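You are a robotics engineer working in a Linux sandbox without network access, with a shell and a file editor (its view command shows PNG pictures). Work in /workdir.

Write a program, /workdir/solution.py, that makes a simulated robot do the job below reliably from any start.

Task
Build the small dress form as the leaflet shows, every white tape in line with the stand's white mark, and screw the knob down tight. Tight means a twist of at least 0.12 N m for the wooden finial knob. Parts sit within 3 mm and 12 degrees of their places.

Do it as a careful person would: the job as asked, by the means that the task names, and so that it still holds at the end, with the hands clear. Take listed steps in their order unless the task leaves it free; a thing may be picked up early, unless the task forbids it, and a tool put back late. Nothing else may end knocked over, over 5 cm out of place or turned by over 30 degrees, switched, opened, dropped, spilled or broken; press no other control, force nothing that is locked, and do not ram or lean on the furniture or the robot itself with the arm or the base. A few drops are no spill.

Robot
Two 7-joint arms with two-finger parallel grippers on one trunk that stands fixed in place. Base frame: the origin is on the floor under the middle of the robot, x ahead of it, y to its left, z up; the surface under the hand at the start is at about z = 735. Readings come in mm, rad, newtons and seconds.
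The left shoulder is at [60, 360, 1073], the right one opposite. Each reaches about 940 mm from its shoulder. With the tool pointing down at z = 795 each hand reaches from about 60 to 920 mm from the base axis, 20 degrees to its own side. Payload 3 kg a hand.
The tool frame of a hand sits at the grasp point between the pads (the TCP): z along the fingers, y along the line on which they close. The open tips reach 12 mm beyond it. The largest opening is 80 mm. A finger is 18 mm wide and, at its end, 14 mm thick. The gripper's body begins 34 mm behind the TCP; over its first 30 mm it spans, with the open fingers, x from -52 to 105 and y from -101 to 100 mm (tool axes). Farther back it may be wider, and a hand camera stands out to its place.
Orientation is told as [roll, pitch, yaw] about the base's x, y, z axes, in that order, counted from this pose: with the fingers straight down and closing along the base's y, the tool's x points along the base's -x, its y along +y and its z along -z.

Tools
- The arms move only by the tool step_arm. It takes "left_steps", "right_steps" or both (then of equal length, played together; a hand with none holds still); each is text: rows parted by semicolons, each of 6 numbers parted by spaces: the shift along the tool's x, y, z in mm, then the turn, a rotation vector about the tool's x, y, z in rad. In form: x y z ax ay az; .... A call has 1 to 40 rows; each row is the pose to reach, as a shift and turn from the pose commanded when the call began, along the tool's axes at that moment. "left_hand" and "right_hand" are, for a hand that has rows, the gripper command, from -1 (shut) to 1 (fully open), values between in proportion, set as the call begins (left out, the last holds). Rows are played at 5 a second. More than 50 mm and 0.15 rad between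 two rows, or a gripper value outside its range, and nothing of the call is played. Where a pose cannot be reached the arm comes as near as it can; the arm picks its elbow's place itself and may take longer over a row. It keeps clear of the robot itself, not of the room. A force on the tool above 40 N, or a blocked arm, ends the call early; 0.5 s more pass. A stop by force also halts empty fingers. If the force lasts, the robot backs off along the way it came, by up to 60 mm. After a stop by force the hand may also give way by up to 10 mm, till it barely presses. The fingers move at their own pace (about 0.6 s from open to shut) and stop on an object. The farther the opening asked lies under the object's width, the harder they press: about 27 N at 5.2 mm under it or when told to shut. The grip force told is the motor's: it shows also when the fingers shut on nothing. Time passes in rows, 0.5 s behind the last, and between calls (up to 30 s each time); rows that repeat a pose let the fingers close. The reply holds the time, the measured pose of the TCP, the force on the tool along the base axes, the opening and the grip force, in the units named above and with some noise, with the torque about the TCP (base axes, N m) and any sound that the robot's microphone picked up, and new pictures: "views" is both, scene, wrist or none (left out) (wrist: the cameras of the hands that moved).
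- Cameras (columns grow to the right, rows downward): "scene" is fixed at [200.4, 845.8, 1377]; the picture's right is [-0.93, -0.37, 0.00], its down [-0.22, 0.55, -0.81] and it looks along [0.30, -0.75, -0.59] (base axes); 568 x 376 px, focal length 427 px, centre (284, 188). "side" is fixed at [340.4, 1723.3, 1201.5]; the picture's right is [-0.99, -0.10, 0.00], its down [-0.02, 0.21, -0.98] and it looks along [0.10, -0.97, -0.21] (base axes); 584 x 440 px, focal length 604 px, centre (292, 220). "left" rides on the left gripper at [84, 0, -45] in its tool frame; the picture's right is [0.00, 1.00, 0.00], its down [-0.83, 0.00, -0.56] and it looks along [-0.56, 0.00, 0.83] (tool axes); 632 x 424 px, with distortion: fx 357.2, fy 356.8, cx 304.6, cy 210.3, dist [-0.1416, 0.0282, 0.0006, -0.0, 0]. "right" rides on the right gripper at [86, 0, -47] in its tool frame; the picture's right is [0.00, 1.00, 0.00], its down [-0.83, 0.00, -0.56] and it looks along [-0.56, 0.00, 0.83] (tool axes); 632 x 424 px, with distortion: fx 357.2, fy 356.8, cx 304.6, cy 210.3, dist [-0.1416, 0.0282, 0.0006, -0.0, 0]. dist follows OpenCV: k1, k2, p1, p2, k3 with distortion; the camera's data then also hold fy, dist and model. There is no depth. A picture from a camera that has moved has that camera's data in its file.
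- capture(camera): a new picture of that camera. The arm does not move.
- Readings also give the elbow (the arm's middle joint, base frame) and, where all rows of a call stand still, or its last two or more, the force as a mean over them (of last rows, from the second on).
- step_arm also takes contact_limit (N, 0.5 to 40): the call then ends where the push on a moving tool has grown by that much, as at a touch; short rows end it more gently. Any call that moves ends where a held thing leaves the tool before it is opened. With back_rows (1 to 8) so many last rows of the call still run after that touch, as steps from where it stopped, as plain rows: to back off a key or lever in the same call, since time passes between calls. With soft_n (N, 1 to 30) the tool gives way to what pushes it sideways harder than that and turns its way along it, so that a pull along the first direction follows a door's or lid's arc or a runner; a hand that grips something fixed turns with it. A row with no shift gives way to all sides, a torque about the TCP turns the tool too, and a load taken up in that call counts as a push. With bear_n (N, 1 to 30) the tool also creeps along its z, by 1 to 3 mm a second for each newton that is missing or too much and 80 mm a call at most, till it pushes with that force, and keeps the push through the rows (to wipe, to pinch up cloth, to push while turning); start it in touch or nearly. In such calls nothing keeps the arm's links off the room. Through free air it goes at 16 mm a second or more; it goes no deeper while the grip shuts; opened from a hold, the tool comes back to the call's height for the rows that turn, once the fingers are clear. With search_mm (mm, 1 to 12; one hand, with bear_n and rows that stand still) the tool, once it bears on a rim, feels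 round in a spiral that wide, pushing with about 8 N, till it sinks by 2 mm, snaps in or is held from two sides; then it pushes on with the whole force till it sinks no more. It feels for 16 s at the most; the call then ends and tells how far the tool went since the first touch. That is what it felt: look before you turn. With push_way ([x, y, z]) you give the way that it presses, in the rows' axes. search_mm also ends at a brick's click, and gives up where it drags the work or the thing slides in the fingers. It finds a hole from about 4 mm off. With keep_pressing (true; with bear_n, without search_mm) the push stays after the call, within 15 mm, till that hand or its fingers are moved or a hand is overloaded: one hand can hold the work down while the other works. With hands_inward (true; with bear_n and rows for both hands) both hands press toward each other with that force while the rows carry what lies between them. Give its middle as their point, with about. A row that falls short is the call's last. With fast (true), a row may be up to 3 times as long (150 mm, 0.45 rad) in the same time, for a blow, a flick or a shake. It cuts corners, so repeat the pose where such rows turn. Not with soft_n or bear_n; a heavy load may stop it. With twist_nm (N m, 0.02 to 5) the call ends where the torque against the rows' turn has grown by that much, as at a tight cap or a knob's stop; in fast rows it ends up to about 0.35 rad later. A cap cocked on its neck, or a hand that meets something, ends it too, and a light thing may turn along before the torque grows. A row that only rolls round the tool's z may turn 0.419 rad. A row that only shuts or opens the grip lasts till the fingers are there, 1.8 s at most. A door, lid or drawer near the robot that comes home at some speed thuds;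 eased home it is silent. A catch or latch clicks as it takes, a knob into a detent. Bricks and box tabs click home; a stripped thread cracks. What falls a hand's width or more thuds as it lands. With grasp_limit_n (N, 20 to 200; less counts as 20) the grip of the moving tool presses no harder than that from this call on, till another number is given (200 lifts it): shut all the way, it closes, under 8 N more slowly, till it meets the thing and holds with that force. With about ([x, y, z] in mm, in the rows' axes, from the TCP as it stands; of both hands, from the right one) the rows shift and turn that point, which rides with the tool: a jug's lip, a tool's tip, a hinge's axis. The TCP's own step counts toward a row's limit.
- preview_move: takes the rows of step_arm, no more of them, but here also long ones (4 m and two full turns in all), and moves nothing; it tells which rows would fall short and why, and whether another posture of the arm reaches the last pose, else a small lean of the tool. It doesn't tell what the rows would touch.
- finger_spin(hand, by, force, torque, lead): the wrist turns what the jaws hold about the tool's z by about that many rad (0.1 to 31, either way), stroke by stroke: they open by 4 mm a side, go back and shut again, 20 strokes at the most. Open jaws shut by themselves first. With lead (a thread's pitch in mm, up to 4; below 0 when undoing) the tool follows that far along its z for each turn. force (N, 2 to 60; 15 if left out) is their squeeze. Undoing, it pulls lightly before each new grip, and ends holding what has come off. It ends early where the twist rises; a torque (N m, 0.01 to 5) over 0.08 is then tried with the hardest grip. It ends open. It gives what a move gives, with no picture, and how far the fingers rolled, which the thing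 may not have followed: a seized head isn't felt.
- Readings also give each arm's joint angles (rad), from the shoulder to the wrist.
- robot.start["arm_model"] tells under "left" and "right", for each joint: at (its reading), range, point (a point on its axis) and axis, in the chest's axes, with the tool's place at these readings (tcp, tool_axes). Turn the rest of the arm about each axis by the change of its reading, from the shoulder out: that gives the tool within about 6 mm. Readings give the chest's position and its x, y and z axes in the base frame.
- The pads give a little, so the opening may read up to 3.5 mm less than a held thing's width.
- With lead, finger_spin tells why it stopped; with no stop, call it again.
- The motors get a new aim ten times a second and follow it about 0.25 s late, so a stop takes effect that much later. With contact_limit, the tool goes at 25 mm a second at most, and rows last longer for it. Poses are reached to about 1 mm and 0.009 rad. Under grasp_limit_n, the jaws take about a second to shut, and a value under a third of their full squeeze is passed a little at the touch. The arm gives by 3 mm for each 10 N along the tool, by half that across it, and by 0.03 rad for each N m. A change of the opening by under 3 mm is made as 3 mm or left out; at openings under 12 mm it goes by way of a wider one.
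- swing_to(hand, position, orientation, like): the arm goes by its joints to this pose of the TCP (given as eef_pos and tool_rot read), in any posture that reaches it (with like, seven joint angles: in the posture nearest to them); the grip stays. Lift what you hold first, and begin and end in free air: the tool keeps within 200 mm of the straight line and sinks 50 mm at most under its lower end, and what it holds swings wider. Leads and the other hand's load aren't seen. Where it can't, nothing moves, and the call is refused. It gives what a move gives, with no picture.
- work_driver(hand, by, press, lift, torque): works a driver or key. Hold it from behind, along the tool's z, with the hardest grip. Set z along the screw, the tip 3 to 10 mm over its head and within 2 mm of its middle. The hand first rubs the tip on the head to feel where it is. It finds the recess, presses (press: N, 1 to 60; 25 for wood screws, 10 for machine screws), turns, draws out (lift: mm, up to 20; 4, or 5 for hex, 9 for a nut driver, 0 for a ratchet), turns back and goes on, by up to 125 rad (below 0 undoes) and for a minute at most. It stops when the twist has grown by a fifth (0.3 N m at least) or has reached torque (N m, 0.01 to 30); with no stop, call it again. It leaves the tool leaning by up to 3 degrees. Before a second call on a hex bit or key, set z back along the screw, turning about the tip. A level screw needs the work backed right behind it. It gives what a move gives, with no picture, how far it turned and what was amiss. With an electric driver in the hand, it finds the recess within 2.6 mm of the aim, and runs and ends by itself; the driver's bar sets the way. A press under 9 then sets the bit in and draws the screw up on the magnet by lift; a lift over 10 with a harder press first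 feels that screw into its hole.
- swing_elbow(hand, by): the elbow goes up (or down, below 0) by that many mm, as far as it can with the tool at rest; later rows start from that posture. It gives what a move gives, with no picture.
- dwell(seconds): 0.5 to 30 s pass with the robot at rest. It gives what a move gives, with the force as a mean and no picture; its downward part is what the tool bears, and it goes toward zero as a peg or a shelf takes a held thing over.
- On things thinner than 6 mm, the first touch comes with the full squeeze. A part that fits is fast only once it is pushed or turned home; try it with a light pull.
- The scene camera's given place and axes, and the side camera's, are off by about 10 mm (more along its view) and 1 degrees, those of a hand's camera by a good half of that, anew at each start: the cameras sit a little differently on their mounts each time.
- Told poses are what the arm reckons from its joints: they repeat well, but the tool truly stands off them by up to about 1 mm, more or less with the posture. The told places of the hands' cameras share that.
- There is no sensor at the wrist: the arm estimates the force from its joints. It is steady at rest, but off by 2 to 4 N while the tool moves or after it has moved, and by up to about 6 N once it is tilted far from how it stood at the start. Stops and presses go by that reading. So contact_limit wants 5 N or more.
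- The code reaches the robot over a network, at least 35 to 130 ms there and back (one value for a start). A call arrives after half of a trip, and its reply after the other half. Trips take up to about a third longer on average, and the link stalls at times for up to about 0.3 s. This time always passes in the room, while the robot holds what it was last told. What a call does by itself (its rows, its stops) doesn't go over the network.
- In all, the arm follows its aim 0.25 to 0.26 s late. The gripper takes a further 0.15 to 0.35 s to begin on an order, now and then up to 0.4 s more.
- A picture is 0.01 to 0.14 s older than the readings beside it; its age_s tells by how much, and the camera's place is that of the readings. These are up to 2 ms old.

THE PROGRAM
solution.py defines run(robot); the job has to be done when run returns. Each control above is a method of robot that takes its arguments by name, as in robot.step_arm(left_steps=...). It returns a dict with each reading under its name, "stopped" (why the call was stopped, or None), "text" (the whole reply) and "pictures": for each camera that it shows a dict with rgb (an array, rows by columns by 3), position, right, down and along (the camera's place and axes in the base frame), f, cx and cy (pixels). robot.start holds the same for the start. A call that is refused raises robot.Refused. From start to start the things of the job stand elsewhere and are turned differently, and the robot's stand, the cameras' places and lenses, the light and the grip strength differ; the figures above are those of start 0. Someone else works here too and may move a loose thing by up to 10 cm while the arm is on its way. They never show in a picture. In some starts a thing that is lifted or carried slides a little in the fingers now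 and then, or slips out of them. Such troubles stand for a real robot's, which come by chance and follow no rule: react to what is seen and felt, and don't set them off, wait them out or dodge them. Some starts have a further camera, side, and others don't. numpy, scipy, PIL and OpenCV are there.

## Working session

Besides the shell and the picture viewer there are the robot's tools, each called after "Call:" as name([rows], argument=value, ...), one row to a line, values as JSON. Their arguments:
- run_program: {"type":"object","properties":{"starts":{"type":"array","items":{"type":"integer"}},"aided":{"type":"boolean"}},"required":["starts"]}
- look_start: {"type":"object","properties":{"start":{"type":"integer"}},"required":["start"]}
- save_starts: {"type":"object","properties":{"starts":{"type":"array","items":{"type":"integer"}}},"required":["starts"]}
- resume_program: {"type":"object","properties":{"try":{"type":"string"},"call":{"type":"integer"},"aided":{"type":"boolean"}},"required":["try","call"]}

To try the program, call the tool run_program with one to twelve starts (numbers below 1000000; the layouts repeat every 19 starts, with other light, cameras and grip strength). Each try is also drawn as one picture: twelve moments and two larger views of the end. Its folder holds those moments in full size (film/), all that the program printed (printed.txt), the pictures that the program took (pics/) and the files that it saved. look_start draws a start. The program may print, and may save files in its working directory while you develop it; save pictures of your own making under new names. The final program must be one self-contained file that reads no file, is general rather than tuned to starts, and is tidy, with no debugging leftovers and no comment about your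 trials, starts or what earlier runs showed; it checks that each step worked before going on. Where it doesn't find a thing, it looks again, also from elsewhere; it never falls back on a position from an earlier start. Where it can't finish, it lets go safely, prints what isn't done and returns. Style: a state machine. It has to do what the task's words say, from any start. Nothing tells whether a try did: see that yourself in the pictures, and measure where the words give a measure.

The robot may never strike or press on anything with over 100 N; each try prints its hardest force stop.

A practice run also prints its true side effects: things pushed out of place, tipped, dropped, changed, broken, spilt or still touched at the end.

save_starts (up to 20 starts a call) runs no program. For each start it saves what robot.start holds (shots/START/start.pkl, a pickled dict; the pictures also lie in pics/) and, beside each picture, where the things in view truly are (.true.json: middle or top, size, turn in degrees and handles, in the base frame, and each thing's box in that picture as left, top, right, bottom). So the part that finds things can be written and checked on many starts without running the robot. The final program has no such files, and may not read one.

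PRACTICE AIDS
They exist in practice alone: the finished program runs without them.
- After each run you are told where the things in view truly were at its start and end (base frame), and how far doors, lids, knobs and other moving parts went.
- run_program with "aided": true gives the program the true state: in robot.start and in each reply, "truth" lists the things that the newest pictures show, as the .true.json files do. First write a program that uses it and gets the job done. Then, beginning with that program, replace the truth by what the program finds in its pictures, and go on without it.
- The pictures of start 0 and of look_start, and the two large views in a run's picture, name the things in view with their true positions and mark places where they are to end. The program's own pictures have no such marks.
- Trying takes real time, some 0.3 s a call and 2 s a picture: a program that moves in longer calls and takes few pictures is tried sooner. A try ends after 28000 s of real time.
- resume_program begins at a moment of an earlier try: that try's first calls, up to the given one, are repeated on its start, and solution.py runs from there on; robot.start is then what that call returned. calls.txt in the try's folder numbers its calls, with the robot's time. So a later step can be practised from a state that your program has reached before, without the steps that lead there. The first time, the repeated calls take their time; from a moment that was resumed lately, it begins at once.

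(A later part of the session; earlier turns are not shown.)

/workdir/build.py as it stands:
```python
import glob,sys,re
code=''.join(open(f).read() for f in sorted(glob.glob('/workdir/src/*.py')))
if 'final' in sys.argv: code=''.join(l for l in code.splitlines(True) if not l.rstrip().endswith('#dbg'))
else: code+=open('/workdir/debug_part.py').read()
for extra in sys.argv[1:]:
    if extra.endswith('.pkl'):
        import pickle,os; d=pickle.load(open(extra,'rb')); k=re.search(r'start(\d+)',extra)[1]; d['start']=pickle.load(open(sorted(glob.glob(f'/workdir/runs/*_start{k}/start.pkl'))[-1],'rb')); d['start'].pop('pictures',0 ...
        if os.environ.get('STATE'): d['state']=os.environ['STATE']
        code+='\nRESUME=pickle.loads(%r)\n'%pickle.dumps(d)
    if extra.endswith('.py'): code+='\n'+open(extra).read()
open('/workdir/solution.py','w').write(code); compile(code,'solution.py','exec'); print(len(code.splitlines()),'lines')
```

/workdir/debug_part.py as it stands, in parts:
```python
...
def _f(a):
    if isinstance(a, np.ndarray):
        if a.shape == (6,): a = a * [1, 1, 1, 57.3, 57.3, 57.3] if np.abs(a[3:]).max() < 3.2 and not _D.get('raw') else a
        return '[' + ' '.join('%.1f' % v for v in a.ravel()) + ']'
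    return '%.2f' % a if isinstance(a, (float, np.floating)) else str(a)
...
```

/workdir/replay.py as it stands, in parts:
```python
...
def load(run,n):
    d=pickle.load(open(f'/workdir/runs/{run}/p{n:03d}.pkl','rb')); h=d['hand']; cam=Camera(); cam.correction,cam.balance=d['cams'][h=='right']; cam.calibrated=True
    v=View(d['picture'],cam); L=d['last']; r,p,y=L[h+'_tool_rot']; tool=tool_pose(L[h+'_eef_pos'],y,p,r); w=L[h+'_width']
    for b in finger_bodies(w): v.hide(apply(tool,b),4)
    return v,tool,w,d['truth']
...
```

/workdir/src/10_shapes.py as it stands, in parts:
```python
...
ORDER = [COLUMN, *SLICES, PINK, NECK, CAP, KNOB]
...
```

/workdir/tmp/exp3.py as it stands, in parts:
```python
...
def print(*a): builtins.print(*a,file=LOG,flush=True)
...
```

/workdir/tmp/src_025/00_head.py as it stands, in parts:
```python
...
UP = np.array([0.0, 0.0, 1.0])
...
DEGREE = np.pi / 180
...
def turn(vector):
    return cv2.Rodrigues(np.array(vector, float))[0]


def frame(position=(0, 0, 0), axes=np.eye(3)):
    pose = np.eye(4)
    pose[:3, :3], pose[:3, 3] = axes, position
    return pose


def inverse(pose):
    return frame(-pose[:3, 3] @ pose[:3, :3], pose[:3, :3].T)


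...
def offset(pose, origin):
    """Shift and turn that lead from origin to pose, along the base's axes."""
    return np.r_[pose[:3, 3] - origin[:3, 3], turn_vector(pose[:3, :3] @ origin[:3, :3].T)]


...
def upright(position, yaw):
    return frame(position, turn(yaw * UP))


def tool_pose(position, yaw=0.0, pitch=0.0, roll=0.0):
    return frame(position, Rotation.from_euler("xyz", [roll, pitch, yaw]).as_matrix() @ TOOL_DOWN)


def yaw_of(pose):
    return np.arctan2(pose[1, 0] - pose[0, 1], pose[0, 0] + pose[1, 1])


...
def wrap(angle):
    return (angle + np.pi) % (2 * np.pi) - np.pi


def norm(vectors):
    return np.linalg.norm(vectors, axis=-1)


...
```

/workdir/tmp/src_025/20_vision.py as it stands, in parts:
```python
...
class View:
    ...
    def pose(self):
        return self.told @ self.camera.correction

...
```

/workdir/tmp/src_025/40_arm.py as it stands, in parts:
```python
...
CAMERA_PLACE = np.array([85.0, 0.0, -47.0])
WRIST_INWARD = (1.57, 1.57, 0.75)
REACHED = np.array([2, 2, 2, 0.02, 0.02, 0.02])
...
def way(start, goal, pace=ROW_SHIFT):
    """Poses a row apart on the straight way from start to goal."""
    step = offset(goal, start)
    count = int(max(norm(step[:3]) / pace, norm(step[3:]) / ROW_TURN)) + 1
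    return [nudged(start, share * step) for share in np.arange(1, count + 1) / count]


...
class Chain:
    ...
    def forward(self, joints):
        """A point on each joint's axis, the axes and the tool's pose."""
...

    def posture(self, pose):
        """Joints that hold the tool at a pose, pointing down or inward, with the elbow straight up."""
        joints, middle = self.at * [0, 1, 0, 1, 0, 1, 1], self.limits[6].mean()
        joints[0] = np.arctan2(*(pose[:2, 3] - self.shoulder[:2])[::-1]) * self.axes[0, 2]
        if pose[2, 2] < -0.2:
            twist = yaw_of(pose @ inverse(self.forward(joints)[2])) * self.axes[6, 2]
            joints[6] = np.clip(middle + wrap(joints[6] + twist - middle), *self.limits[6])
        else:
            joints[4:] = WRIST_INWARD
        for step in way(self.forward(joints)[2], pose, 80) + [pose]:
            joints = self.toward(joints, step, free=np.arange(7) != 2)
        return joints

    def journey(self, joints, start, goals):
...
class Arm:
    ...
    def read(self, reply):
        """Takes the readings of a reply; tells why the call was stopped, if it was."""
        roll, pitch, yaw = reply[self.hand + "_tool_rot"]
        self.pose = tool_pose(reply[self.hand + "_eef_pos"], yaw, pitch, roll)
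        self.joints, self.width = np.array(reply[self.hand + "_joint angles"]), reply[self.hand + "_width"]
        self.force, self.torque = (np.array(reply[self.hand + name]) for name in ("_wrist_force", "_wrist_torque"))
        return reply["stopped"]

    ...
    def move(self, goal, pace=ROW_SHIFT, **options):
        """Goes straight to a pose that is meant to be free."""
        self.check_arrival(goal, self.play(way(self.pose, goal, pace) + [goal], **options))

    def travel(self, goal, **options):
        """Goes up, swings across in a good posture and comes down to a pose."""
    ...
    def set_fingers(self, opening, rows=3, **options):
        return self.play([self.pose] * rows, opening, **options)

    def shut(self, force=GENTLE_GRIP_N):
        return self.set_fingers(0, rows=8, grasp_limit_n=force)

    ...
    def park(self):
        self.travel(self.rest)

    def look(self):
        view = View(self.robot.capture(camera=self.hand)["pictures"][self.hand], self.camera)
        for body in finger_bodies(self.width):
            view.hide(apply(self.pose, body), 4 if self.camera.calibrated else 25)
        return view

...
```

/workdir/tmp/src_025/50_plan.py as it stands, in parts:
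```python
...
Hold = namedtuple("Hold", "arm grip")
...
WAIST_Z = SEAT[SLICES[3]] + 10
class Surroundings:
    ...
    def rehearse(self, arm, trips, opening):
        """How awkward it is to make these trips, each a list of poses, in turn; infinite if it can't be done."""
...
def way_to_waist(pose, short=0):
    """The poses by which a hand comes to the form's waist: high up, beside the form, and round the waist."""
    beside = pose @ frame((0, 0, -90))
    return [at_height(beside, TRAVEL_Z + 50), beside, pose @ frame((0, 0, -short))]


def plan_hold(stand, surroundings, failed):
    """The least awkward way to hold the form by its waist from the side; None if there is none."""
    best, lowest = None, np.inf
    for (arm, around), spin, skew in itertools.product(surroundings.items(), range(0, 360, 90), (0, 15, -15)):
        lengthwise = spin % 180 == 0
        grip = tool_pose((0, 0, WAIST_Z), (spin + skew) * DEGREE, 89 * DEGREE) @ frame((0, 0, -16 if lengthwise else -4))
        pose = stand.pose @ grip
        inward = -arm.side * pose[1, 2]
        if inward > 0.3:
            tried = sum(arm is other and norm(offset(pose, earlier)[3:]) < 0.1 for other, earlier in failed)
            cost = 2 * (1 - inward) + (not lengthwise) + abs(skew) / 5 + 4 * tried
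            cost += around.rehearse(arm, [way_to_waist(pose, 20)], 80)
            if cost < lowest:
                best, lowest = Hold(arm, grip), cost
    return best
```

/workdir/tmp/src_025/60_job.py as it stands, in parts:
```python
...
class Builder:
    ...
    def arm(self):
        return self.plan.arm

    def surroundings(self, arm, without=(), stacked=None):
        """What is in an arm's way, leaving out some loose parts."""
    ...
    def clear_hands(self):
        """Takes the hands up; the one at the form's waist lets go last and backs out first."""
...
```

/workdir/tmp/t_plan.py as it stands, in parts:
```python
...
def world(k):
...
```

```bash
cd /workdir && cat > tmp/t6.py <<'E'
import pickle,glob,sys,re,numpy as np
for run in sys.argv[1:]:
    try: L=open(f'runs/{run}/log.txt').read().split('\n')
    except: continue
    W=[i for i,l in enumerate(L) if ' waist ' in l]
    if not W: continue
    i=W[0]; n=int(L[i].split()[0]); st=[l for l in L[:i] if ' stand stand' in l][-1]; h=[l for l in L[:i] if ' hold ' in l][-1]
    rows=[]
    for f in sorted(glob.glob(f'runs/{run}/p*.pkl')):
        if int(f[-7:-4])<n-12: continue
        d=pickle.load(open(f,'rb')); T={t['name'].split()[0]:t for t in d['truth'] or []}
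        if 'iron' not in T or 'green' not in T: continue
        s=T['iron']; y=np.radians(s['yaw']); Rm=np.array([[np.cos(y),np.sin(y)],[-np.sin(y),np.cos(y)]])
        rows.append((int(f[-7:-4]),(Rm@(np.array(T['green']['centre'][:2])-s['centre'][:2])).round().astype(int),s,Rm,d['last']))
    hand=h.split()[4]; during=[r for r in rows if r[0]>n]; r0=rows[0]
    tcp=np.array(during[0][4][hand+'_eef_pos'])
    print(run,hand,'LEN' if abs(float(h.split('[')[2].split()[0]))>.7 else 'CROSS','standERR',r0[3]@np.array(re.search(r'ERR \[(.*?)\]',st)[1].split(),float).round(1)//.1*.1,'tcp',(r0[3]@(tcp[:2]-r0[2]['centre'][:2])).round(1),round(tcp[2]-741,1),'w',L[i].split()[4],'green',*[r[1] for r in (rows[0],during[0],during[2],during[-1])],'stand moved',(r0[3]@(np.array(during[-1][2]['centre'][:2])-r0[2]['centre'][:2])).round())
E
python tmp/t6.py $(cd runs; ls -d 023* 025*)
```

```text
023_start1 right CROSS standERR [-0.9 -0.5] tcp [-1.  4.] 127.6 w 50.20 green [ 0 -1] [ 0 -1] [0 0] [-1 -1] stand moved [-1. -0.]
023_start10 left CROSS standERR [-0.2 -0.8] tcp [-0.1 -5. ] 128.2 w 51.70 green [ 0 -1] [ 0 -1] [0 0] [0 0] stand moved [-1. -2.]
023_start11 right LEN standERR [ 1.1 -1.7] tcp [-15.    0.2] 127.5 w 30.80 green [0 0] [ 1 -1] [ 0 -1] [ 1 -1] stand moved [-1.  0.]
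023_start13 right CROSS standERR [-0.2 -1. ] tcp [-0.   2.5] 128.2 w 51.10 green [-1 -1] [-1 -1] [0 0] [-1  0] stand moved [-1. -1.]
023_start3 right CROSS standERR [-0.9 -0.4] tcp [-0.1  3.6] 127.4 w 50.40 green [ 0 -1] [ 0 -1] [ 0 -1] [ 0 -1] stand moved [-1.  0.]
023_start6 left LEN standERR [-0.7  0.3] tcp [-16.9  -0.7] 128.0 w 30.20 green [ 0 -1] [ 0 -1] [ 0 -1] [-1  0] stand moved [ 1. -1.]
023_start8 left CROSS standERR [-1.5 -0.8] tcp [-1.6  3.6] 128.0 w 50.80 green [ 0 -1] [0 0] [0 0] [ 0 -1] stand moved [-1.  0.]
025_start0 right LEN standERR [-2.6  2.1] tcp [-19.1   0.8] 128.6 w 29.60 green [-1  0] [1 2] [0 1] [0 1] stand moved [-1.  1.]
025_start12 right CROSS standERR [-0.4 -0.7] tcp [0.3 3. ] 128.4 w 50.80 green [0 0] [0 0] [0 0] [0 0] stand moved [-1.  0.]
025_start2 left LEN standERR [-0.4  0.8] tcp [-16.8   0.4] 128.8 w 29.50 green [0 0] [0 0] [0 1] [0 0] stand moved [0. 0.]
025_start4 left LEN standERR [1.9 1.3] tcp [17.7  0.4] 128.7 w 29.20 green [0 0] [0 4] [-1  5] [-1  3] stand moved [1. 1.]
025_start5 left LEN standERR [0.1 0.6] tcp [16.5 -0. ] 128.0 w 28.60 green [-1  0] [ 0 -1] [0 0] [0 0] stand moved [-0.  1.]
025_start7 left CROSS standERR [ 0.7 -3.1] tcp [ 0.4 -7.1] 128.3 w 50.20 green [-1  0] [ 0 -1] [1 0] [-1  0] stand moved [ 1. -1.]
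025_start9 left LEN standERR [-0.5 -0.4] tcp [-16.5  -0.5] 128.5 w 29.50 green [0 0] [-1  0] [0 0] [ 0 -1] stand moved [-1.  1.]
```

```bash
cd /workdir && cat > tmp/x_waist.py <<'E'
def experiment(b):
    def tell(tag, arm):
        arm.look(); T = _D['truth']; s = T['iron dress form stand']; Rm = turn(s['yaw'] * DEGREE * UP)
        print(tag, 'tcp', _f((arm.pose[:3, 3] - [*s['centre'][:2], 741]) @ Rm), 'w', arm.width, *[_f(((np.array(T[k + ' felt slice']['centre']) - s['centre']) @ Rm)[:2]) for k in ('teal', 'green', 'yellow')], _f(arm.force @ Rm))
    hold = plan_hold(b.stand, {arm: b.surroundings(arm, stacked=ORDER) for arm in b.arms}, [])
    arm, (high, beside, waist) = hold.arm, way_to_waist(b.stand.pose @ hold.grip)
    arm.travel(high, opening=80); arm.move(beside); tell('start', arm)
    for back in (0, 2, 4, 7):
        for force in (200, 20):
          for side in (0, 1.5, -1.5):
            s = _D['truth']['iron dress form stand']; waist = upright([*s['centre'][:2], 741], s['yaw'] * DEGREE) @ hold.grip @ frame((0, side, -back))
            arm.move(waist, pace=10); arm.shut(force); tell('back %d side %.1f force %d' % (back, side, force), arm)
            arm.set_fingers(80, rows=6)
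    tell('end', arm)
E
python build.py runs/025_start4/s265.pkl tmp/x_waist.py
```

```text
1759 lines
```

Call:
resume_program(try="025_start4", call=265, aided=true)

```text
start 4: the program ran to its end; ended at 640 s after 101 calls; force stops 0; side effects: none; picture: runs/027_start4/film.png
truly, at the start (base frame, mm): iron dress form stand middle [474.0, -13.0, 869.0], turned 81.0 degrees; turned column middle [318.0, 65.0, 761.0], turned 138.0 degrees; purple felt slice middle [498.0, -156.0, 751.0], turned -95.0 degrees; blue felt slice middle [535.0, 394.0, 751.0], turned 75.0 degrees; teal felt slice middle [350.0, -153.0, 751.0], turned -6.0 degrees; green felt slice middle [602.0, 142.0, 751.0], turned 96.0 degrees; yellow felt slice middle [428.0, -467.0, 749.0], turned -60.0 degrees; orange felt slice middle [441.0, 197.0, 751.0], turned -15.0 degrees; red felt slice middle [307.0, 209.0, 751.0], turned -75.0 degrees; pink felt slice middle [627.0, -283.0, 752.0], turned 23.0 degrees; cream felt neck middle [291.0, -80.0, 748.0], turned 24.0 degrees; brass neck cap middle [449.0, 114.0, 746.0], turned 167.0 degrees; wooden finial knob middle [427.0, -142.0, 756.0], turned 136.0 degrees; dress form leaflet middle [830.0, 95.0, 868.0], turned -83.0 degrees; dress form project board middle [475.0, -10.0, 738.0], turned -90.0 degrees
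truly, at the end (base frame, mm): iron dress form stand middle [474.0, -12.0, 869.0], turned 81.0 degrees; turned column middle [474.0, -12.0, 779.0], turned -61.0 degrees; purple felt slice middle [472.0, -12.0, 809.0], turned 81.0 degrees; blue felt slice middle [473.0, -12.0, 829.0], turned 81.0 degrees; teal felt slice middle [473.0, -12.0, 849.0], turned 81.0 degrees; green felt slice middle [474.0, -12.0, 868.0], turned 81.0 degrees; yellow felt slice middle [478.0, -13.0, 888.0], turned 81.0 degrees; orange felt slice middle [479.0, -13.0, 908.0], turned 81.0 degrees; red felt slice middle [479.0, -13.0, 928.0], turned 81.0 degrees; pink felt slice middle [476.0, -12.0, 949.0], turned 82.0 degrees; cream felt neck middle [474.0, -12.0, 968.0], turned 114.0 degrees; brass neck cap middle [474.0, -12.0, 982.0], turned 174.0 degrees; wooden finial knob middle [474.0, -12.0, 1008.0], turned 159.0 degrees; dress form project board middle [475.0, -10.0, 738.0], turned -90.0 degrees; dress form leaflet middle [830.0, 95.0, 868.0], turned -83.0 degrees
0.1 128.2] w 29.9 [-0.2 1.0] [0.0 0.0] [0.5 -3.0] [0.0 0.4 0.2]
back 0 side 1.5 force 200 tcp [15.6 -0.1 128.3] w 29.5 [-0.2 1.0] [0.0 0.0] [0.6 -4.0] [-1.5 -2.9 1.9]
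back 0 side -1.5 force 200 tcp [16.3 -0.1 127.5] w 29.5 [-0.2 1.0] [0.0 0.0] [0.6 -4.0] [-0.9 1.2 0.8]
back 0 side 0.0 force 20 tcp [15.7 -0.3 128.4] w 31.5 [0.8 1.1] [0.7 2.1] [0.5 -3.0] [-0.3 2.6 0.4]
back 0 side 1.5 force 20 tcp [15.8 -0.3 128.1] w 30.9 [0.8 1.1] [0.7 2.1] [0.5 -3.0] [-1.5 -2.8 -0.3]
back 0 side -1.5 force 20 tcp [15.9 -0.3 127.7] w 31.1 [-0.2 1.0] [0.5 -3.0] [-0.4 -4.1] [0.5 4.6 0.3]
back 2 side 0.0 force 200 tcp [18.2 -0.5 128.8] w 29.1 [-0.2 1.0] [0.3 -2.0] [-0.5 -3.1] [-1.3 3.8 0.6]
back 2 side 1.5 force 200 tcp [18.1 0.3 128.3] w 29.1 [0.7 2.1] [-0.2 1.0] [0.5 -3.0] [-1.4 -2.5 0.7]
back 2 side -1.5 force 200 tcp [17.5 -0.3 128.1] w 29.1 [0.8 1.1] [0.0 0.0] [-0.4 -4.1] [-1.2 3.1 1.3]
back 2 side 0.0 force 20 tcp [17.4 -0.2 128.2] w 31.5 [0.8 1.1] [0.7 2.1] [-0.5 -3.1] [-0.4 0.7 1.2]
back 2 side 1.5 force 20 tcp [18.3 0.3 128.1] w 30.6 [0.8 1.1] [0.5 3.1] [0.5 -3.0] [-1.1 -3.1 2.1]
back 2 side -1.5 force 20 tcp [17.6 -0.1 127.8] w 31.7 [0.8 1.1] [-0.2 1.0] [0.5 -3.0] [-0.7 0.2 0.7]
back 4 side 0.0 force 200 tcp [19.8 -0.1 128.2] w 28.9 [0.8 1.1] [0.0 0.0] [-0.4 -4.1] [-0.4 -0.9 2.7]
back 4 side 1.5 force 200 tcp [20.5 0.2 128.6] w 29.0 [0.7 2.1] [0.5 3.1] [0.5 -3.0] [-1.4 -2.0 2.3]
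back 4 side -1.5 force 200 tcp [19.5 0.2 127.7] w 29.2 [0.8 1.1] [0.2 -1.0] [-0.4 -4.1] [-0.9 1.7 -0.3]
back 4 side 0.0 force 20 tcp [19.4 -0.1 127.8] w 30.6 [0.8 1.1] [-0.3 2.0] [-0.5 -3.1] [-1.3 4.5 0.5]
back 4 side 1.5 force 20 tcp [20.5 -0.1 128.1] w 30.4 [0.8 1.1] [-0.5 3.0] [0.5 -3.0] [-1.0 -2.8 2.4]
back 4 side -1.5 force 20 tcp [19.8 -0.1 128.1] w 30.9 [0.8 1.1] [-0.3 2.0] [0.5 -3.0] [0.9 0.1 4.2]
back 7 side 0.0 force 200 tcp [23.1 0.1 128.1] w 28.5 [0.8 1.1] [0.3 -2.0] [-0.4 -4.1] [-0.6 1.2 0.9]
back 7 side 1.5 force 200 tcp [23.3 0.3 128.3] w 28.2 [0.8 1.1] [0.5 3.1] [0.5 -3.0] [-0.2 -1.5 0.5]
back 7 side -1.5 force 200 tcp [21.5 -0.5 128.1] w 28.7 [-0.2 1.0] [-0.2 -5.1] [-0.4 -4.1] [1.5 5.6 1.6]
back 7 side 0.0 force 20 tcp [22.3 -0.4 128.9] w 30.6 [-0.2 1.0] [0.0 0.0] [-0.5 -3.1] [-2.1 -1.3 -0.3]
back 7 side 1.5 force 20 tcp [22.7 -0.1 128.4] w 30.2 [-0.2 1.0] [-0.5 3.0] [-0.5 -3.1] [-0.4 -3.2 2.7]
back 7 side -1.5 force 20 tcp [22.9 -0.1 128.4] w 30.6 [-0.2 1.0] [0.0 0.0] [-0.5 -3.1] [-1.5 -2.1 1.0]
end tcp [23.1 0.6 128.0] w 79.8 [-0.2 1.0] [0.0 0.0] [-0.4 -4.1] [-0.5 1.3 1.1]
```

```bash
cd /workdir && cat > tmp/x_waist.py <<'E'
def experiment(b):
    def tell(tag, arm):
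        arm.look(); T = _D['truth']; s = T['iron dress form stand']; Rm = turn(s['yaw'] * DEGREE * UP)
        print(tag, 'w', arm.width, 'g', _D['last'][arm.hand + '_gripper_force'], _f(((np.array(T['green felt slice']['centre']) - s['centre']) @ Rm)[:2]), _f((arm.force @ Rm)[:2]))
    hold = plan_hold(b.stand, {arm: b.surroundings(arm, stacked=ORDER) for arm in b.arms}, [])
    arm, (high, beside, waist) = hold.arm, way_to_waist(b.stand.pose @ hold.grip)
    arm.travel(high, opening=80); arm.move(beside)
    def true():
        s = _D['truth']['iron dress form stand']; return upright([*s['centre'][:2], 741], s['yaw'] * DEGREE)
    for op in (36, 33, 30):
          for side in (0, 1.5, -1.5, 3):
            arm.move(true() @ hold.grip @ frame((0, side, 0)), pace=10); arm.set_fingers(op, rows=6, grasp_limit_n=200); tell('op %d side %.1f' % (op, side), arm)
            arm.set_fingers(80, rows=5)
    b.holder = arm; b.clear_hands(); arm.park()
    for a in b.arms:
      for spin in (90, 270):
        for skew in (0, 15, -15):
            grip = tool_pose((0, 0, WAIST_Z), (spin + skew) * DEGREE, 89 * DEGREE) @ frame((0, 0, -4)); pose = true() @ grip
            if pose[0, 2] > 0: print(a.hand, spin, skew, _f(pose[:3, 2]), b.surroundings(a, stacked=ORDER).rehearse(a, [way_to_waist(pose, 20)], 80))
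E
python build.py runs/025_start4/s265.pkl tmp/x_waist.py
```

```text
1764 lines
```

Call:
resume_program(try="025_start4", call=265, aided=true)

```text
start 4: the program ran to its end; ended at 547 s after 55 calls; force stops 0; side effects: none; picture: runs/028_start4/film.png
truly, at the start (base frame, mm): iron dress form stand middle [474.0, -13.0, 869.0], turned 81.0 degrees; turned column middle [318.0, 65.0, 761.0], turned 138.0 degrees; purple felt slice middle [498.0, -156.0, 751.0], turned -95.0 degrees; blue felt slice middle [535.0, 394.0, 751.0], turned 75.0 degrees; teal felt slice middle [350.0, -153.0, 751.0], turned -6.0 degrees; green felt slice middle [602.0, 142.0, 751.0], turned 96.0 degrees; yellow felt slice middle [428.0, -467.0, 749.0], turned -60.0 degrees; orange felt slice middle [441.0, 197.0, 751.0], turned -15.0 degrees; red felt slice middle [307.0, 209.0, 751.0], turned -75.0 degrees; pink felt slice middle [627.0, -283.0, 752.0], turned 23.0 degrees; cream felt neck middle [291.0, -80.0, 748.0], turned 24.0 degrees; brass neck cap middle [449.0, 114.0, 746.0], turned 167.0 degrees; wooden finial knob middle [427.0, -142.0, 756.0], turned 136.0 degrees; dress form leaflet middle [830.0, 95.0, 868.0], turned -83.0 degrees; dress form project board middle [475.0, -10.0, 738.0], turned -90.0 degrees
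truly, at the end (base frame, mm): iron dress form stand middle [474.0, -13.0, 869.0], turned 81.0 degrees; turned column middle [474.0, -13.0, 779.0], turned -61.0 degrees; purple felt slice middle [472.0, -12.0, 809.0], turned 81.0 degrees; blue felt slice middle [473.0, -13.0, 829.0], turned 81.0 degrees; teal felt slice middle [473.0, -12.0, 849.0], turned 81.0 degrees; green felt slice middle [474.0, -12.0, 869.0], turned 81.0 degrees; yellow felt slice middle [478.0, -14.0, 888.0], turned 81.0 degrees; orange felt slice middle [478.0, -14.0, 908.0], turned 81.0 degrees; red felt slice middle [478.0, -14.0, 928.0], turned 81.0 degrees; pink felt slice middle [475.0, -13.0, 949.0], turned 81.0 degrees; cream felt neck middle [474.0, -13.0, 968.0], turned 113.0 degrees; brass neck cap middle [474.0, -13.0, 982.0], turned 171.0 degrees; wooden finial knob middle [474.0, -13.0, 1008.0], turned 159.0 degrees
op 36 side 0.0 w 34.7 g 8.1 [0.0 0.0] [0.7 1.6]
op 36 side 1.5 w 35.4 g 5.1 [0.0 0.0] [-0.1 -0.3]
op 36 side -1.5 w 32.9 g 3.0 [0.3 -2.0] [-0.3 1.0]
op 36 side 3.0 w 36.7 g 2.4 [0.8 1.1] [-1.2 -1.3]
op 33 side 0.0 w 32.8 g 12.1 [0.6 -4.0] [0.1 1.4]
op 33 side 1.5 w 35.1 g 6.6 [0.0 0.0] [-1.1 -0.4]
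op 33 side -1.5 w 33.3 g 9.8 [0.0 0.0] [-0.6 3.9]
op 33 side 3.0 w 34.8 g 4.9 [0.7 2.1] [-0.4 -2.3]
op 30 side 0.0 w 32.4 g 14.2 [1.0 0.2] [-0.3 1.1]
op 30 side 1.5 w 32.1 g 13.4 [1.0 0.2] [-1.7 -3.5]
op 30 side -1.5 w 32.1 g 11.8 [0.2 -1.0] [0.6 4.0]
op 30 side 3.0 w 32.2 g 18.1 [-0.3 2.0] [-2.0 -2.5]
left 90 0 [1.0 -0.2 -0.0] inf
left 90 15 [1.0 0.1 -0.0] inf
left 90 -15 [0.9 -0.4 -0.0] inf
right 90 0 [1.0 -0.2 -0.0] inf
right 90 15 [1.0 0.1 -0.0] inf
right 90 -15 [0.9 -0.4 -0.0] inf
```

```bash
cd /workdir && cat tmp/t_hold.py; python - <<'E'
import pickle,numpy as np
s=pickle.load(open('/workdir/shots/0/start.pkl','rb'))
for h in('left','right'): print(h,np.round(s['arm_model'][h]['axis'],2).tolist())
E
```

```text
import sys,time; sys.path.insert(0,'.'); sys.path.insert(0,'tmp')
from t_plan import *
def one(b,k):
    t0=time.time(); b.stacked=ORDER[:]; b.loose={}
    h=plan_hold(b.stand,{a:b.surroundings(a) for a in b.arms},[])
    if not h: print(k,'NONE',b.stand.pose[:2,3].round(),round(np.degrees(yaw_of(b.stand.pose)))); return
    P=b.stand.pose@h.grip; around=b.surroundings(h.arm); W=way_to_waist(P,20)
    J=list(h.arm.chain.journey(h.arm.joints,h.arm.pose,W)); S=np.array([h.arm.chain.forward(j)[2][:3,3] for j,p in J if p is None])
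    a,c=h.arm.pose[:3,3],W[0][:3,3]; u=(c-a)/norm(c-a); dev=norm(S-a-np.clip((S-a)@u,0,norm(c-a))[:,None]*u).max()
    print(k,b.stand.pose[:2,3].round(),h.arm.hand,'head %.0f'%(np.degrees(np.arctan2(P[1,2],P[0,2]))),'rel %.0f'%np.degrees(np.arctan2(h.grip[1,2],h.grip[0,2])),h.arm.chain.posture(W[0]).round(2),J[-1][0].round(2),'cost %.1f'%around.rehearse(h.arm,[W],80), 'minz %.0f dev %.0f'%(S[:,2].min(),dev))
if __name__=='__main__':
  for k in map(int,sys.argv[1:]): one(world(k),k)
left [[0.0, 0.0, -1.0], [0.16, 0.99, 0.0], [0.21, -0.03, -0.98], [0.28, 0.96, 0.03], [-0.74, 0.19, 0.65], [0.25, 0.97, 0.0], [-0.0, 0.0, 1.0]]
right [[0.0, 0.0, 1.0], [-0.15, 0.99, 0.0], [-0.26, -0.04, 0.96], [-0.27, 0.96, -0.03], [0.74, 0.19, -0.65], [-0.24, 0.97, -0.0], [-0.0, -0.0, -1.0]]
```

```bash
cd /workdir && python - <<'E'
p='src/40_arm.py'; s=open(p).read()
old=s[s.index("    def posture(self, pose):"):s.index("        for step in way(self.forward(joints)[2], pose, 80)")]
new='''    def posture(self, pose):
        """Joints that hold the tool at a pose, pointing down or level, with the elbow straight up."""
        joints, middle = self.at * [0, 1, 0, 1, 0, 1, 1], self.limits[6].mean()
        level = pose[2, 2] > -0.2
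        heading = pose[:3, 3] - 200 * level * pose[:3, 2] - self.shoulder
        joints[0] = np.arctan2(heading[1], heading[0]) * self.axes[0, 2]
        if level:
            inward = np.sign(np.cross(heading, pose[:3, 2]) @ self.axes[0])
            joints[4:] = WRIST_INWARD * [inward, 1, inward]
        else:
            twist = yaw_of(pose @ inverse(self.forward(joints)[2])) * self.axes[6, 2]
            joints[6] = np.clip(middle + wrap(joints[6] + twist - middle), *self.limits[6])
'''
s=s.replace(old,new).replace("WRIST_INWARD = (1.57, 1.57, 0.75)","WRIST_INWARD = np.array([1.57, 1.57, 0.75])")
open(p,'w').write(s)
p='src/50_plan.py'; s=open(p).read()
old=s[s.index("def plan_hold("):]
new='''def plan_hold(stand, surroundings, failed):
    """The least awkward way to hold the form by its waist from the side; None if there is none.

    The pads are best put on its flanks: on its front and back they may shove the thin slice askew.
    """
    options = []
    for arm, spin, skew in itertools.product(surroundings, range(0, 360, 90), (0, 12, -12)):
        on_flanks = spin % 180 > 0
        grip = tool_pose((0, 0, WAIST_Z), (spin + skew) * DEGREE, 89 * DEGREE) @ frame((0, 0, -4 if on_flanks else -14))
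        pose = stand.pose @ grip
        tried = sum(arm is other and norm(offset(pose, earlier)[3:]) < 0.1 for other, earlier in failed)
        options.append((1 + arm.side * pose[1, 2] + 6 * (not on_flanks) + abs(skew) / 5 + 4 * tried, Hold(arm, grip)))
    best, lowest = None, np.inf
    for cost, hold in sorted(options, key=lambda option: option[0]):
        if cost < lowest:
            cost += surroundings[hold.arm].rehearse(hold.arm, [way_to_waist(stand.pose @ hold.grip, 20)], 80)
            best, lowest = (hold, cost) if cost < lowest else (best, lowest)
    return best

'''
s=s.replace(old,new); open(p,'w').write(s)
E
cat > tmp/t_hold2.py <<'E'
import sys,time; sys.path.insert(0,'.'); sys.path.insert(0,'tmp')
from t_plan import *
for k in map(int,sys.argv[1:]):
    b=world(k); b.stacked=ORDER[:]; b.loose={}; out=[]; y0=yaw_of(b.stand.pose)
    for y in [y0,*np.arange(0,180,20)*DEGREE]:
        b.stand.pose=upright(b.stand.pose[:3,3],y); around={a:b.surroundings(a) for a in b.arms}
        h=plan_hold(b.stand,around,[])
        if not h: out.append('NONE'); continue
        P=b.stand.pose@h.grip; rel=np.degrees(np.arctan2(h.grip[1,2],h.grip[0,2])); c=around[h.arm].rehearse(h.arm,[way_to_waist(P,20)],80)
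        out.append('%s%.0f%s%s(%.1f)'%(h.arm.hand[0],np.degrees(np.arctan2(P[1,2],P[0,2])),'LEN' if abs(np.cos(np.radians(rel)))>.7 else '','s' if abs(rel-90*round(rel/90))>3 else '',c))
    print(k,b.stand.pose[:2,3].round(),*out)
E
(python tmp/t_hold2.py 0 1 2 3 4 5 6 7 8 9 > tmp/o1.txt 2>&1 & python tmp/t_hold2.py 10 11 12 13 14 15 16 17 18 > tmp/o2.txt 2>&1; wait); cat tmp/o1.txt tmp/o2.txt
```

```text
0 [506.   8.] l22(1.5) r90(1.5) r110(1.5) r130(1.5) r-30(1.5) l-10(1.9) r10(1.7) l30(1.5) l-130(1.5) l-110(1.5)
1 [329.  39.] l89(1.5) l90(1.5) r110(1.6) r130(1.5) r150(1.5) r-10(1.5) r10(2.0) l-150(1.5) l-130(1.5) l-110(1.6)
2 [520. -60.] l-0(1.5) l-90(1.5) l-70(1.5) r130(1.5) r-30(1.5) l-10(1.5) l10(1.5) l30(1.5) r50(2.8) l-110(1.5)
3 [472.  73.] r104(1.5) r90(1.5) r110(1.5) r-50(1.5) r-30(1.5) r-10(1.5) r10(1.5) l30(1.5) l50(1.5) l-110(1.5)
4 [474. -13.] l-9(1.8) l-90(1.5) r110(1.5) r130(1.5) r-30(1.5) l-10(1.9) l10(1.5) l30(1.5) l-130(1.9) l-110(1.5)
5 [471. 108.] r-15(1.5) r90(1.5) r110(1.5) r-50(1.5) r-30(1.5) r-10(1.5) r10(1.5) r30(2.3) l50(1.5) l-110(1.5)
6 [573. -58.] l-0(1.5) l-90(1.5) l-70(1.5) r130(1.5) r-30(1.5) l-10(1.5) l10(1.5) l30(1.5) r50(2.1) r70(1.5)
7 [613. -28.] l-89(1.5) r90(1.5) l-70(1.5) r130(1.7) r-30(1.5) l-10(1.6) l10(1.5) l30(1.5) l-130(2.2) r70(1.5)
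8 [464. -77.] l-115(1.5) l-90(1.5) r110(1.5) r130(1.5) l-30(2.5) l-10(1.5) l10(1.5) l30(1.5) l50(1.5) l-110(1.5)
9 [470.  40.] r-0(1.5) r90(1.5) r110(2.0) r-50(1.5) r-30(1.5) r-10(1.5) r10(1.6) l30(1.5) l50(1.5) r70(1.9)
10 [ 578. -181.] l-103(1.5) l-90(1.5) r110(1.5) r130(1.5) r-30(1.5) l-10(1.5) l10(1.5) l30(1.5) r50(2.0) r70(1.5)
11 [503. -22.] l24(1.5) l-90(1.5) r110(1.5) r130(1.5) r150(1.5) l-10(1.6) l10(1.5) l30(1.5) l-130(2.2) l-110(1.5)
12 [484.  86.] r92(1.5) r90(1.5) r110(1.5) r130(1.5) r150(1.6) r-10(1.5) r10(1.5) l30(1.5) l50(1.5) l-110(1.5)
13 [504. -40.] r129(1.5) l-90(1.5) r110(1.5) r130(1.5) r-30(1.5) l-10(1.5) l10(1.5) l30(1.5) r50(3.0) l-110(1.5)
14 [ 572. -145.] l3(1.5) r90(1.5) r110(1.5) r130(1.5) r-30(1.5) l-10(1.5) l10(1.5) l30(1.5) r50(2.1) r70(1.5)
15 [469. -36.] l15(1.5) l-90(1.5) r110(1.5) r130(1.5) r150(1.5) l-10(1.7) l10(1.5) l30(1.5) l-130(1.5) l-110(1.5)
16 [524. -34.] r81(1.5) l-90(1.5) r110(1.5) r130(1.5) r-30(1.5) l-10(1.5) l10(1.5) l30(1.5) l-130(1.5) l-110(1.5)
17 [401. 207.] r92(1.5) r90(1.5) r110(1.5) r130(1.5) r150(1.5) l170(1.9) r10(1.5) r30(1.5) l-130(1.5) l-110(1.5)
18 [570. -60.] l-0(1.5) l-90(1.5) l-70(1.5) r130(1.5) r-30(1.5) l-10(1.5) l10(1.5) l30(1.5) r50(2.1) r70(1.5)
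```

```bash
cd /workdir && wc -l src/*.py && cat build.py && cat src/00_head.py src/10_shapes.py
```

```text
   97 src/00_head.py
  152 src/10_shapes.py
  259 src/20_vision.py
  282 src/30_find.py
  202 src/40_arm.py
  169 src/50_plan.py
  513 src/60_job.py
 1674 total
import glob,sys,re
code=''.join(open(f).read() for f in sorted(glob.glob('/workdir/src/*.py')))
if 'final' in sys.argv: code=''.join(l for l in code.splitlines(True) if not l.rstrip().endswith('#dbg'))
else: code+=open('/workdir/debug_part.py').read()
for extra in sys.argv[1:]:
    if extra.endswith('.pkl'):
        import pickle,os; d=pickle.load(open(extra,'rb')); k=re.search(r'start(\d+)',extra)[1]; d['start']=pickle.load(open(sorted(glob.glob(f'/workdir/runs/*_start{k}/start.pkl'))[-1],'rb')); d['start'].pop('pictures',0)
        if os.environ.get('STATE'): d['state']=os.environ['STATE']
        code+='\nRESUME=pickle.loads(%r)\n'%pickle.dumps(d)
    if extra.endswith('.py'): code+='\n'+open(extra).read()
open('/workdir/solution.py','w').write(code); compile(code,'solution.py','exec'); print(len(code.splitlines()),'lines')
"""Builds the small dress form: threads the parts on the stand's rod and screws the knob down.

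Lengths are in mm, angles in rad, poses are 4 x 4 matrices in the robot's base frame.
"""
import copy
import itertools
from collections import Counter, namedtuple
from enum import Enum, auto

import cv2
import numpy as np
from scipy.spatial.transform import Rotation

TABLE_Z = 735.0
BOARD_Z = 741.0
BOARD_SIZE = np.array([360.0, 880.0])
UP = np.array([0.0, 0.0, 1.0])
TOOL_DOWN = np.diag([-1.0, 1.0, -1.0])
DEGREE = np.pi / 180


# ---------------------------------------------------------------- geometry

def turn(vector):
    return cv2.Rodrigues(np.array(vector, float))[0]


def frame(position=(0, 0, 0), axes=np.eye(3)):
    pose = np.eye(4)
    pose[:3, :3], pose[:3, 3] = axes, position
    return pose


def inverse(pose):
    return frame(-pose[:3, 3] @ pose[:3, :3], pose[:3, :3].T)


def apply(pose, points):
    return np.asarray(points, float) @ pose[:3, :3].T + pose[:3, 3]


def turn_vector(axes):
    return cv2.Rodrigues(np.ascontiguousarray(axes))[0].ravel()


def offset(pose, origin):
    """Shift and turn that lead from origin to pose, along the base's axes."""
    return np.r_[pose[:3, 3] - origin[:3, 3], turn_vector(pose[:3, :3] @ origin[:3, :3].T)]


def nudged(pose, step):
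    """The pose after a shift and a turn about its own origin, along the base's axes."""
    return frame(pose[:3, 3] + step[:3], turn(step[3:6]) @ pose[:3, :3])


def shifted(pose, shift):
    return frame(pose[:3, 3] + shift, pose[:3, :3])


def at_height(pose, z):
    return shifted(pose, (z - pose[2, 3]) * UP)


def upright(position, yaw):
    return frame(position, turn(yaw * UP))


def tool_pose(position, yaw=0.0, pitch=0.0, roll=0.0):
    return frame(position, Rotation.from_euler("xyz", [roll, pitch, yaw]).as_matrix() @ TOOL_DOWN)


def yaw_of(pose):
    return np.arctan2(pose[1, 0] - pose[0, 1], pose[0, 0] + pose[1, 1])


def tilt_of(pose):
    return np.arccos(np.clip(pose[2, 2], -1, 1))


def wrap(angle):
    return (angle + np.pi) % (2 * np.pi) - np.pi


def norm(vectors):
    return np.linalg.norm(vectors, axis=-1)


def box(*spans):
    """The corners of a box with these spans along x, y and z."""
    return np.array(list(itertools.product(*spans)), float)


def apart(pose, other):
    """Distance of two poses as seen from above."""
    return norm(pose[:2, 3] - other[:2, 3])


# ---------------------------------------------------------------- the kit

OUTLINE, CREASE, DARK, LIGHT = range(4)
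Edge = namedtuple("Edge", "points ways kind colour")
AROUND = np.linspace(0, 2 * np.pi, 48, endpoint=False)


def ring(height, half_length, front=None, back=None, power=2.4):
    """A level circle or superellipse round the z axis; the front is toward -y."""
    if front is None:
        front, back, power = half_length, half_length, 2.0
    c, s = np.cos(AROUND), np.sin(AROUND)
    x = half_length * np.sign(c) * np.abs(c) ** (2 / power)
    y = np.where(s < 0, -front, back) * np.abs(s) ** (2 / power)
    return np.c_[x, y, np.full(len(x), height)]


def oblong(height, half_x, y0, y1, count=5):
    """Points along the sides of a level rectangle, anticlockwise, and the ways along them."""
    corners = np.array([[-half_x, y0, height], [half_x, y0, height], [half_x, y1, height], [-half_x, y1, height]])
    ways = np.roll(corners, -1, 0) - corners
    points = corners[:, None] + np.linspace(0.25, 0.75, count)[:, None] * ways[:, None]
    return points.reshape(-1, 3), np.repeat(ways / norm(ways)[:, None], count, 0)


def loop(points):
    """A closed line's points and the ways along it."""
    ways = np.roll(points, -1, 0) - np.roll(points, 1, 0)
    return points, ways / norm(ways)[:, None]


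class Shape:
    """A body lofted through rings. Its origin is at the foot of its axis, which is that of its hole."""

    def __init__(self, name, colour, rings, bore=None, taped=False, soft=False, flat_top=True):
        self.name, self.colour, self.taped, self.soft, self.flat_top = name, colour, taped, soft, flat_top
        self.skin = np.array([ring(*row) for row in rings])
        self.points = self.skin.reshape(-1, 3)
        low, high = self.points.min(0), self.points.max(0)
        self.size, self.middle, self.height = high - low, (high + low) / 2, high[2]
        self.tape = None
        if taped:
            self.bore = oblong(self.height, 5.3, -3.3, 3.3)
            self.tape = np.array([0.0, self.skin[-1, :, 1].min() + 4.2, self.height])
        else:
            self.bore = loop(ring(self.height, bore)[::2]) if bore else None

    def edges(self, eye, project):
        """The edges that a camera at eye sees."""
        pixels = project(self.points).astype(np.float32)
        hull = cv2.convexHull(pixels, clockwise=True, returnPoints=False).ravel()
        ahead = np.roll(hull, -1)
        lengths = norm(pixels[ahead] - pixels[hull])
        ends = np.cumsum(lengths)
        along = (np.arange(72) + 0.5) / 72 * ends[-1]
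        side = np.searchsorted(ends, along)
        a, b = hull[side], ahead[side]
        ways = self.points[b] - self.points[a]
        points = self.points[b] - ways * ((ends[side] - along) / lengths[side])[:, None]
        solid = np.abs(a // len(AROUND) - b // len(AROUND)) <= 1
        found = [Edge(points[solid], ways[solid], OUTLINE, self.colour)]
        if eye[2] > self.height + 8:
            if self.flat_top:
                rim, ways = loop(self.skin[-1])
                facing = np.einsum("ij,ij->i", np.cross(ways, UP), eye - rim) > 0.35 * (eye[2] - self.height)
                found.append(Edge(rim[facing], ways[facing], CREASE, self.colour))
            if self.bore:
                found.append(Edge(*self.bore, DARK, self.colour))
        return found


def uncovered(edges, project, covers, margin=3):
    """What is left of edges a margin of pixels beside some convex bodies."""
    sides = []
    for body in covers:
        corners = cv2.convexHull(project(body).astype(np.float32), clockwise=True)[:, 0]
        ways = np.roll(corners, -1, 0) - corners
        sides.append((corners, ways[:, ::-1] * [-1, 1] / (norm(ways)[:, None] + 1e-9)))
    for edge in edges:
        pixels, clear = project(edge.points), np.ones(len(edge.points), bool)
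        for corners, normals in sides:
            clear &= (pixels @ normals.T - (corners * normals).sum(1)).max(1) > margin
        yield edge._replace(points=edge.points[clear], ways=edge.ways[clear])


class Knob(Shape):
    """A ball on a collar."""

    COLLAR = [(0, 9.4), (4, 9.4)]
    BALL = [(7, 9.5), (10, 12.6), (14, 13.2), (18, 13.4), (22, 13.1), (25, 11.9), (28, 8.9), (31, 4)]

    def __init__(self, colour):
        super().__init__("knob", colour, self.COLLAR + self.BALL, flat_top=False)
        self.collar, self.ball = (Shape("", colour, rings, flat_top=False) for rings in (self.COLLAR, self.BALL))

    def edges(self, eye, project):
        return [*uncovered(self.collar.edges(eye, project), project, [self.ball.points], 0),
                *uncovered(self.ball.edges(eye, project), project, [self.collar.points], 0)]


# Half length, front and back of the torso every 10 mm from the hips up; a slice is 20 mm of it.
TORSO = [(41.8, 24.0, 27.8), (43.0, 25.8, 29.4), (42.5, 25.6, 28.6), (41.5, 25.3, 28.0), (38.4, 23.2, 25.6),
         (35.5, 21.6, 23.0), (31.4, 21.3, 20.5), (30.5, 20.7, 19.6), (30.6, 21.0, 19.6), (33.4, 25.0, 20.4),
         (35.7, 27.5, 20.8), (37.3, 30.8, 21.3), (39.0, 31.4, 21.7), (41.2, 28.2, 21.5), (43.6, 24.6, 21.5)]
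SHOULDERS = [(0, *TORSO[-1]), (6, 45.7, 23.5, 21.6), (11, 45.6, 21.7, 21.0, 2.33), (16, 36.7, 17.5, 18.7, 2.13),
             (22, 17.0, 13.5, 14.0, 2.0)]

# A colour is its hue and the spread of it in degrees, then the least and the greatest saturation.
WOOD = (21, 9, 0.25, 0.6)
FELTS = {"purple": (280, 25, 0.1, 1), "blue": (226, 20, 0.1, 1), "teal": (181, 22, 0.1, 1), "green": (116, 30, 0.1, 1),
         "yellow": (45, 8, 0.35, 1), "orange": (24, 8, 0.4, 1), "red": (2, 7, 0.25, 1)}
COLUMN = Shape("column", WOOD, [(0, 17), (4, 17), (22, 15.5), (35, 17), (40, 17)], bore=6.8)
SLICES = [Shape(name + " slice", colour, [(10 * k, *TORSO[2 * i + k]) for k in range(3)], taped=True, soft=True)
          for i, (name, colour) in enumerate(FELTS.items())]
PINK = Shape("pink slice", (347, 9, 0.15, 0.55), SHOULDERS, taped=True, soft=True, flat_top=False)
NECK = Shape("neck", (39, 14, 0.11, 0.4), [(0, 13), (8, 12), (16, 13)], bore=7.3, soft=True)
CAP = Shape("neck cap", (39, 10, 0.35, 1), [(0, 16), (7, 16), (9.5, 13), (11, 8)], bore=2.8, flat_top=False)
KNOB = Knob(WOOD)

# The leaflet's order, and the height of each part's foot over the foot of the stand.
ORDER = [COLUMN, *SLICES, PINK, NECK, CAP, KNOB]
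SEAT = dict(zip(ORDER, np.cumsum([18] + [shape.height - 0.1 * shape.soft for shape in ORDER[:-1]])))
ROD_TOP = 256.0
TIP_Z = BOARD_Z + ROD_TOP


class Stand(Shape):
    """The black foot with its white mark, under the parts that are on it already.

    The grey rod hardly shows against the board, so it is only known from the foot.
    """

    MARK = np.array([[0.0, -56.2, 11.5], [0.0, -21.8, 18.0]])
    ROD = np.r_[ring(18, 5.5), ring(ROD_TOP, 5.5)]

    def __init__(self, stacked=()):
        super().__init__("stand", None, [(0, 54), (3, 56.2), (10, 56.2), (18, 17)], flat_top=False)
        self.tape = self.MARK[0] + 0.3 * (self.MARK[1] - self.MARK[0])
        self.stacked = list(stacked)
        self.bodies = [shape.points + SEAT[shape] * UP for shape in stacked] + [self.ROD]

    def edges(self, eye, project):
        line, way = np.linspace(*self.MARK, 12)[1:-1], self.MARK[1] - self.MARK[0]
        foot = [Edge(line + [2.8 * side, 0, 0], np.tile(side * way, (len(line), 1)), LIGHT, None) for side in (1, -1)]
        foot.append(super().edges(eye, project)[0]._replace(kind=DARK))
        found = list(uncovered(foot, project, self.bodies))
        for level, shape in enumerate(self.stacked):
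            seat = SEAT[shape] * UP
            outline = shape.edges(eye - seat, lambda points: project(points + seat))[0]
            found += uncovered([outline._replace(points=outline.points + seat)], project, self.bodies[level + 1:])
        return found
```

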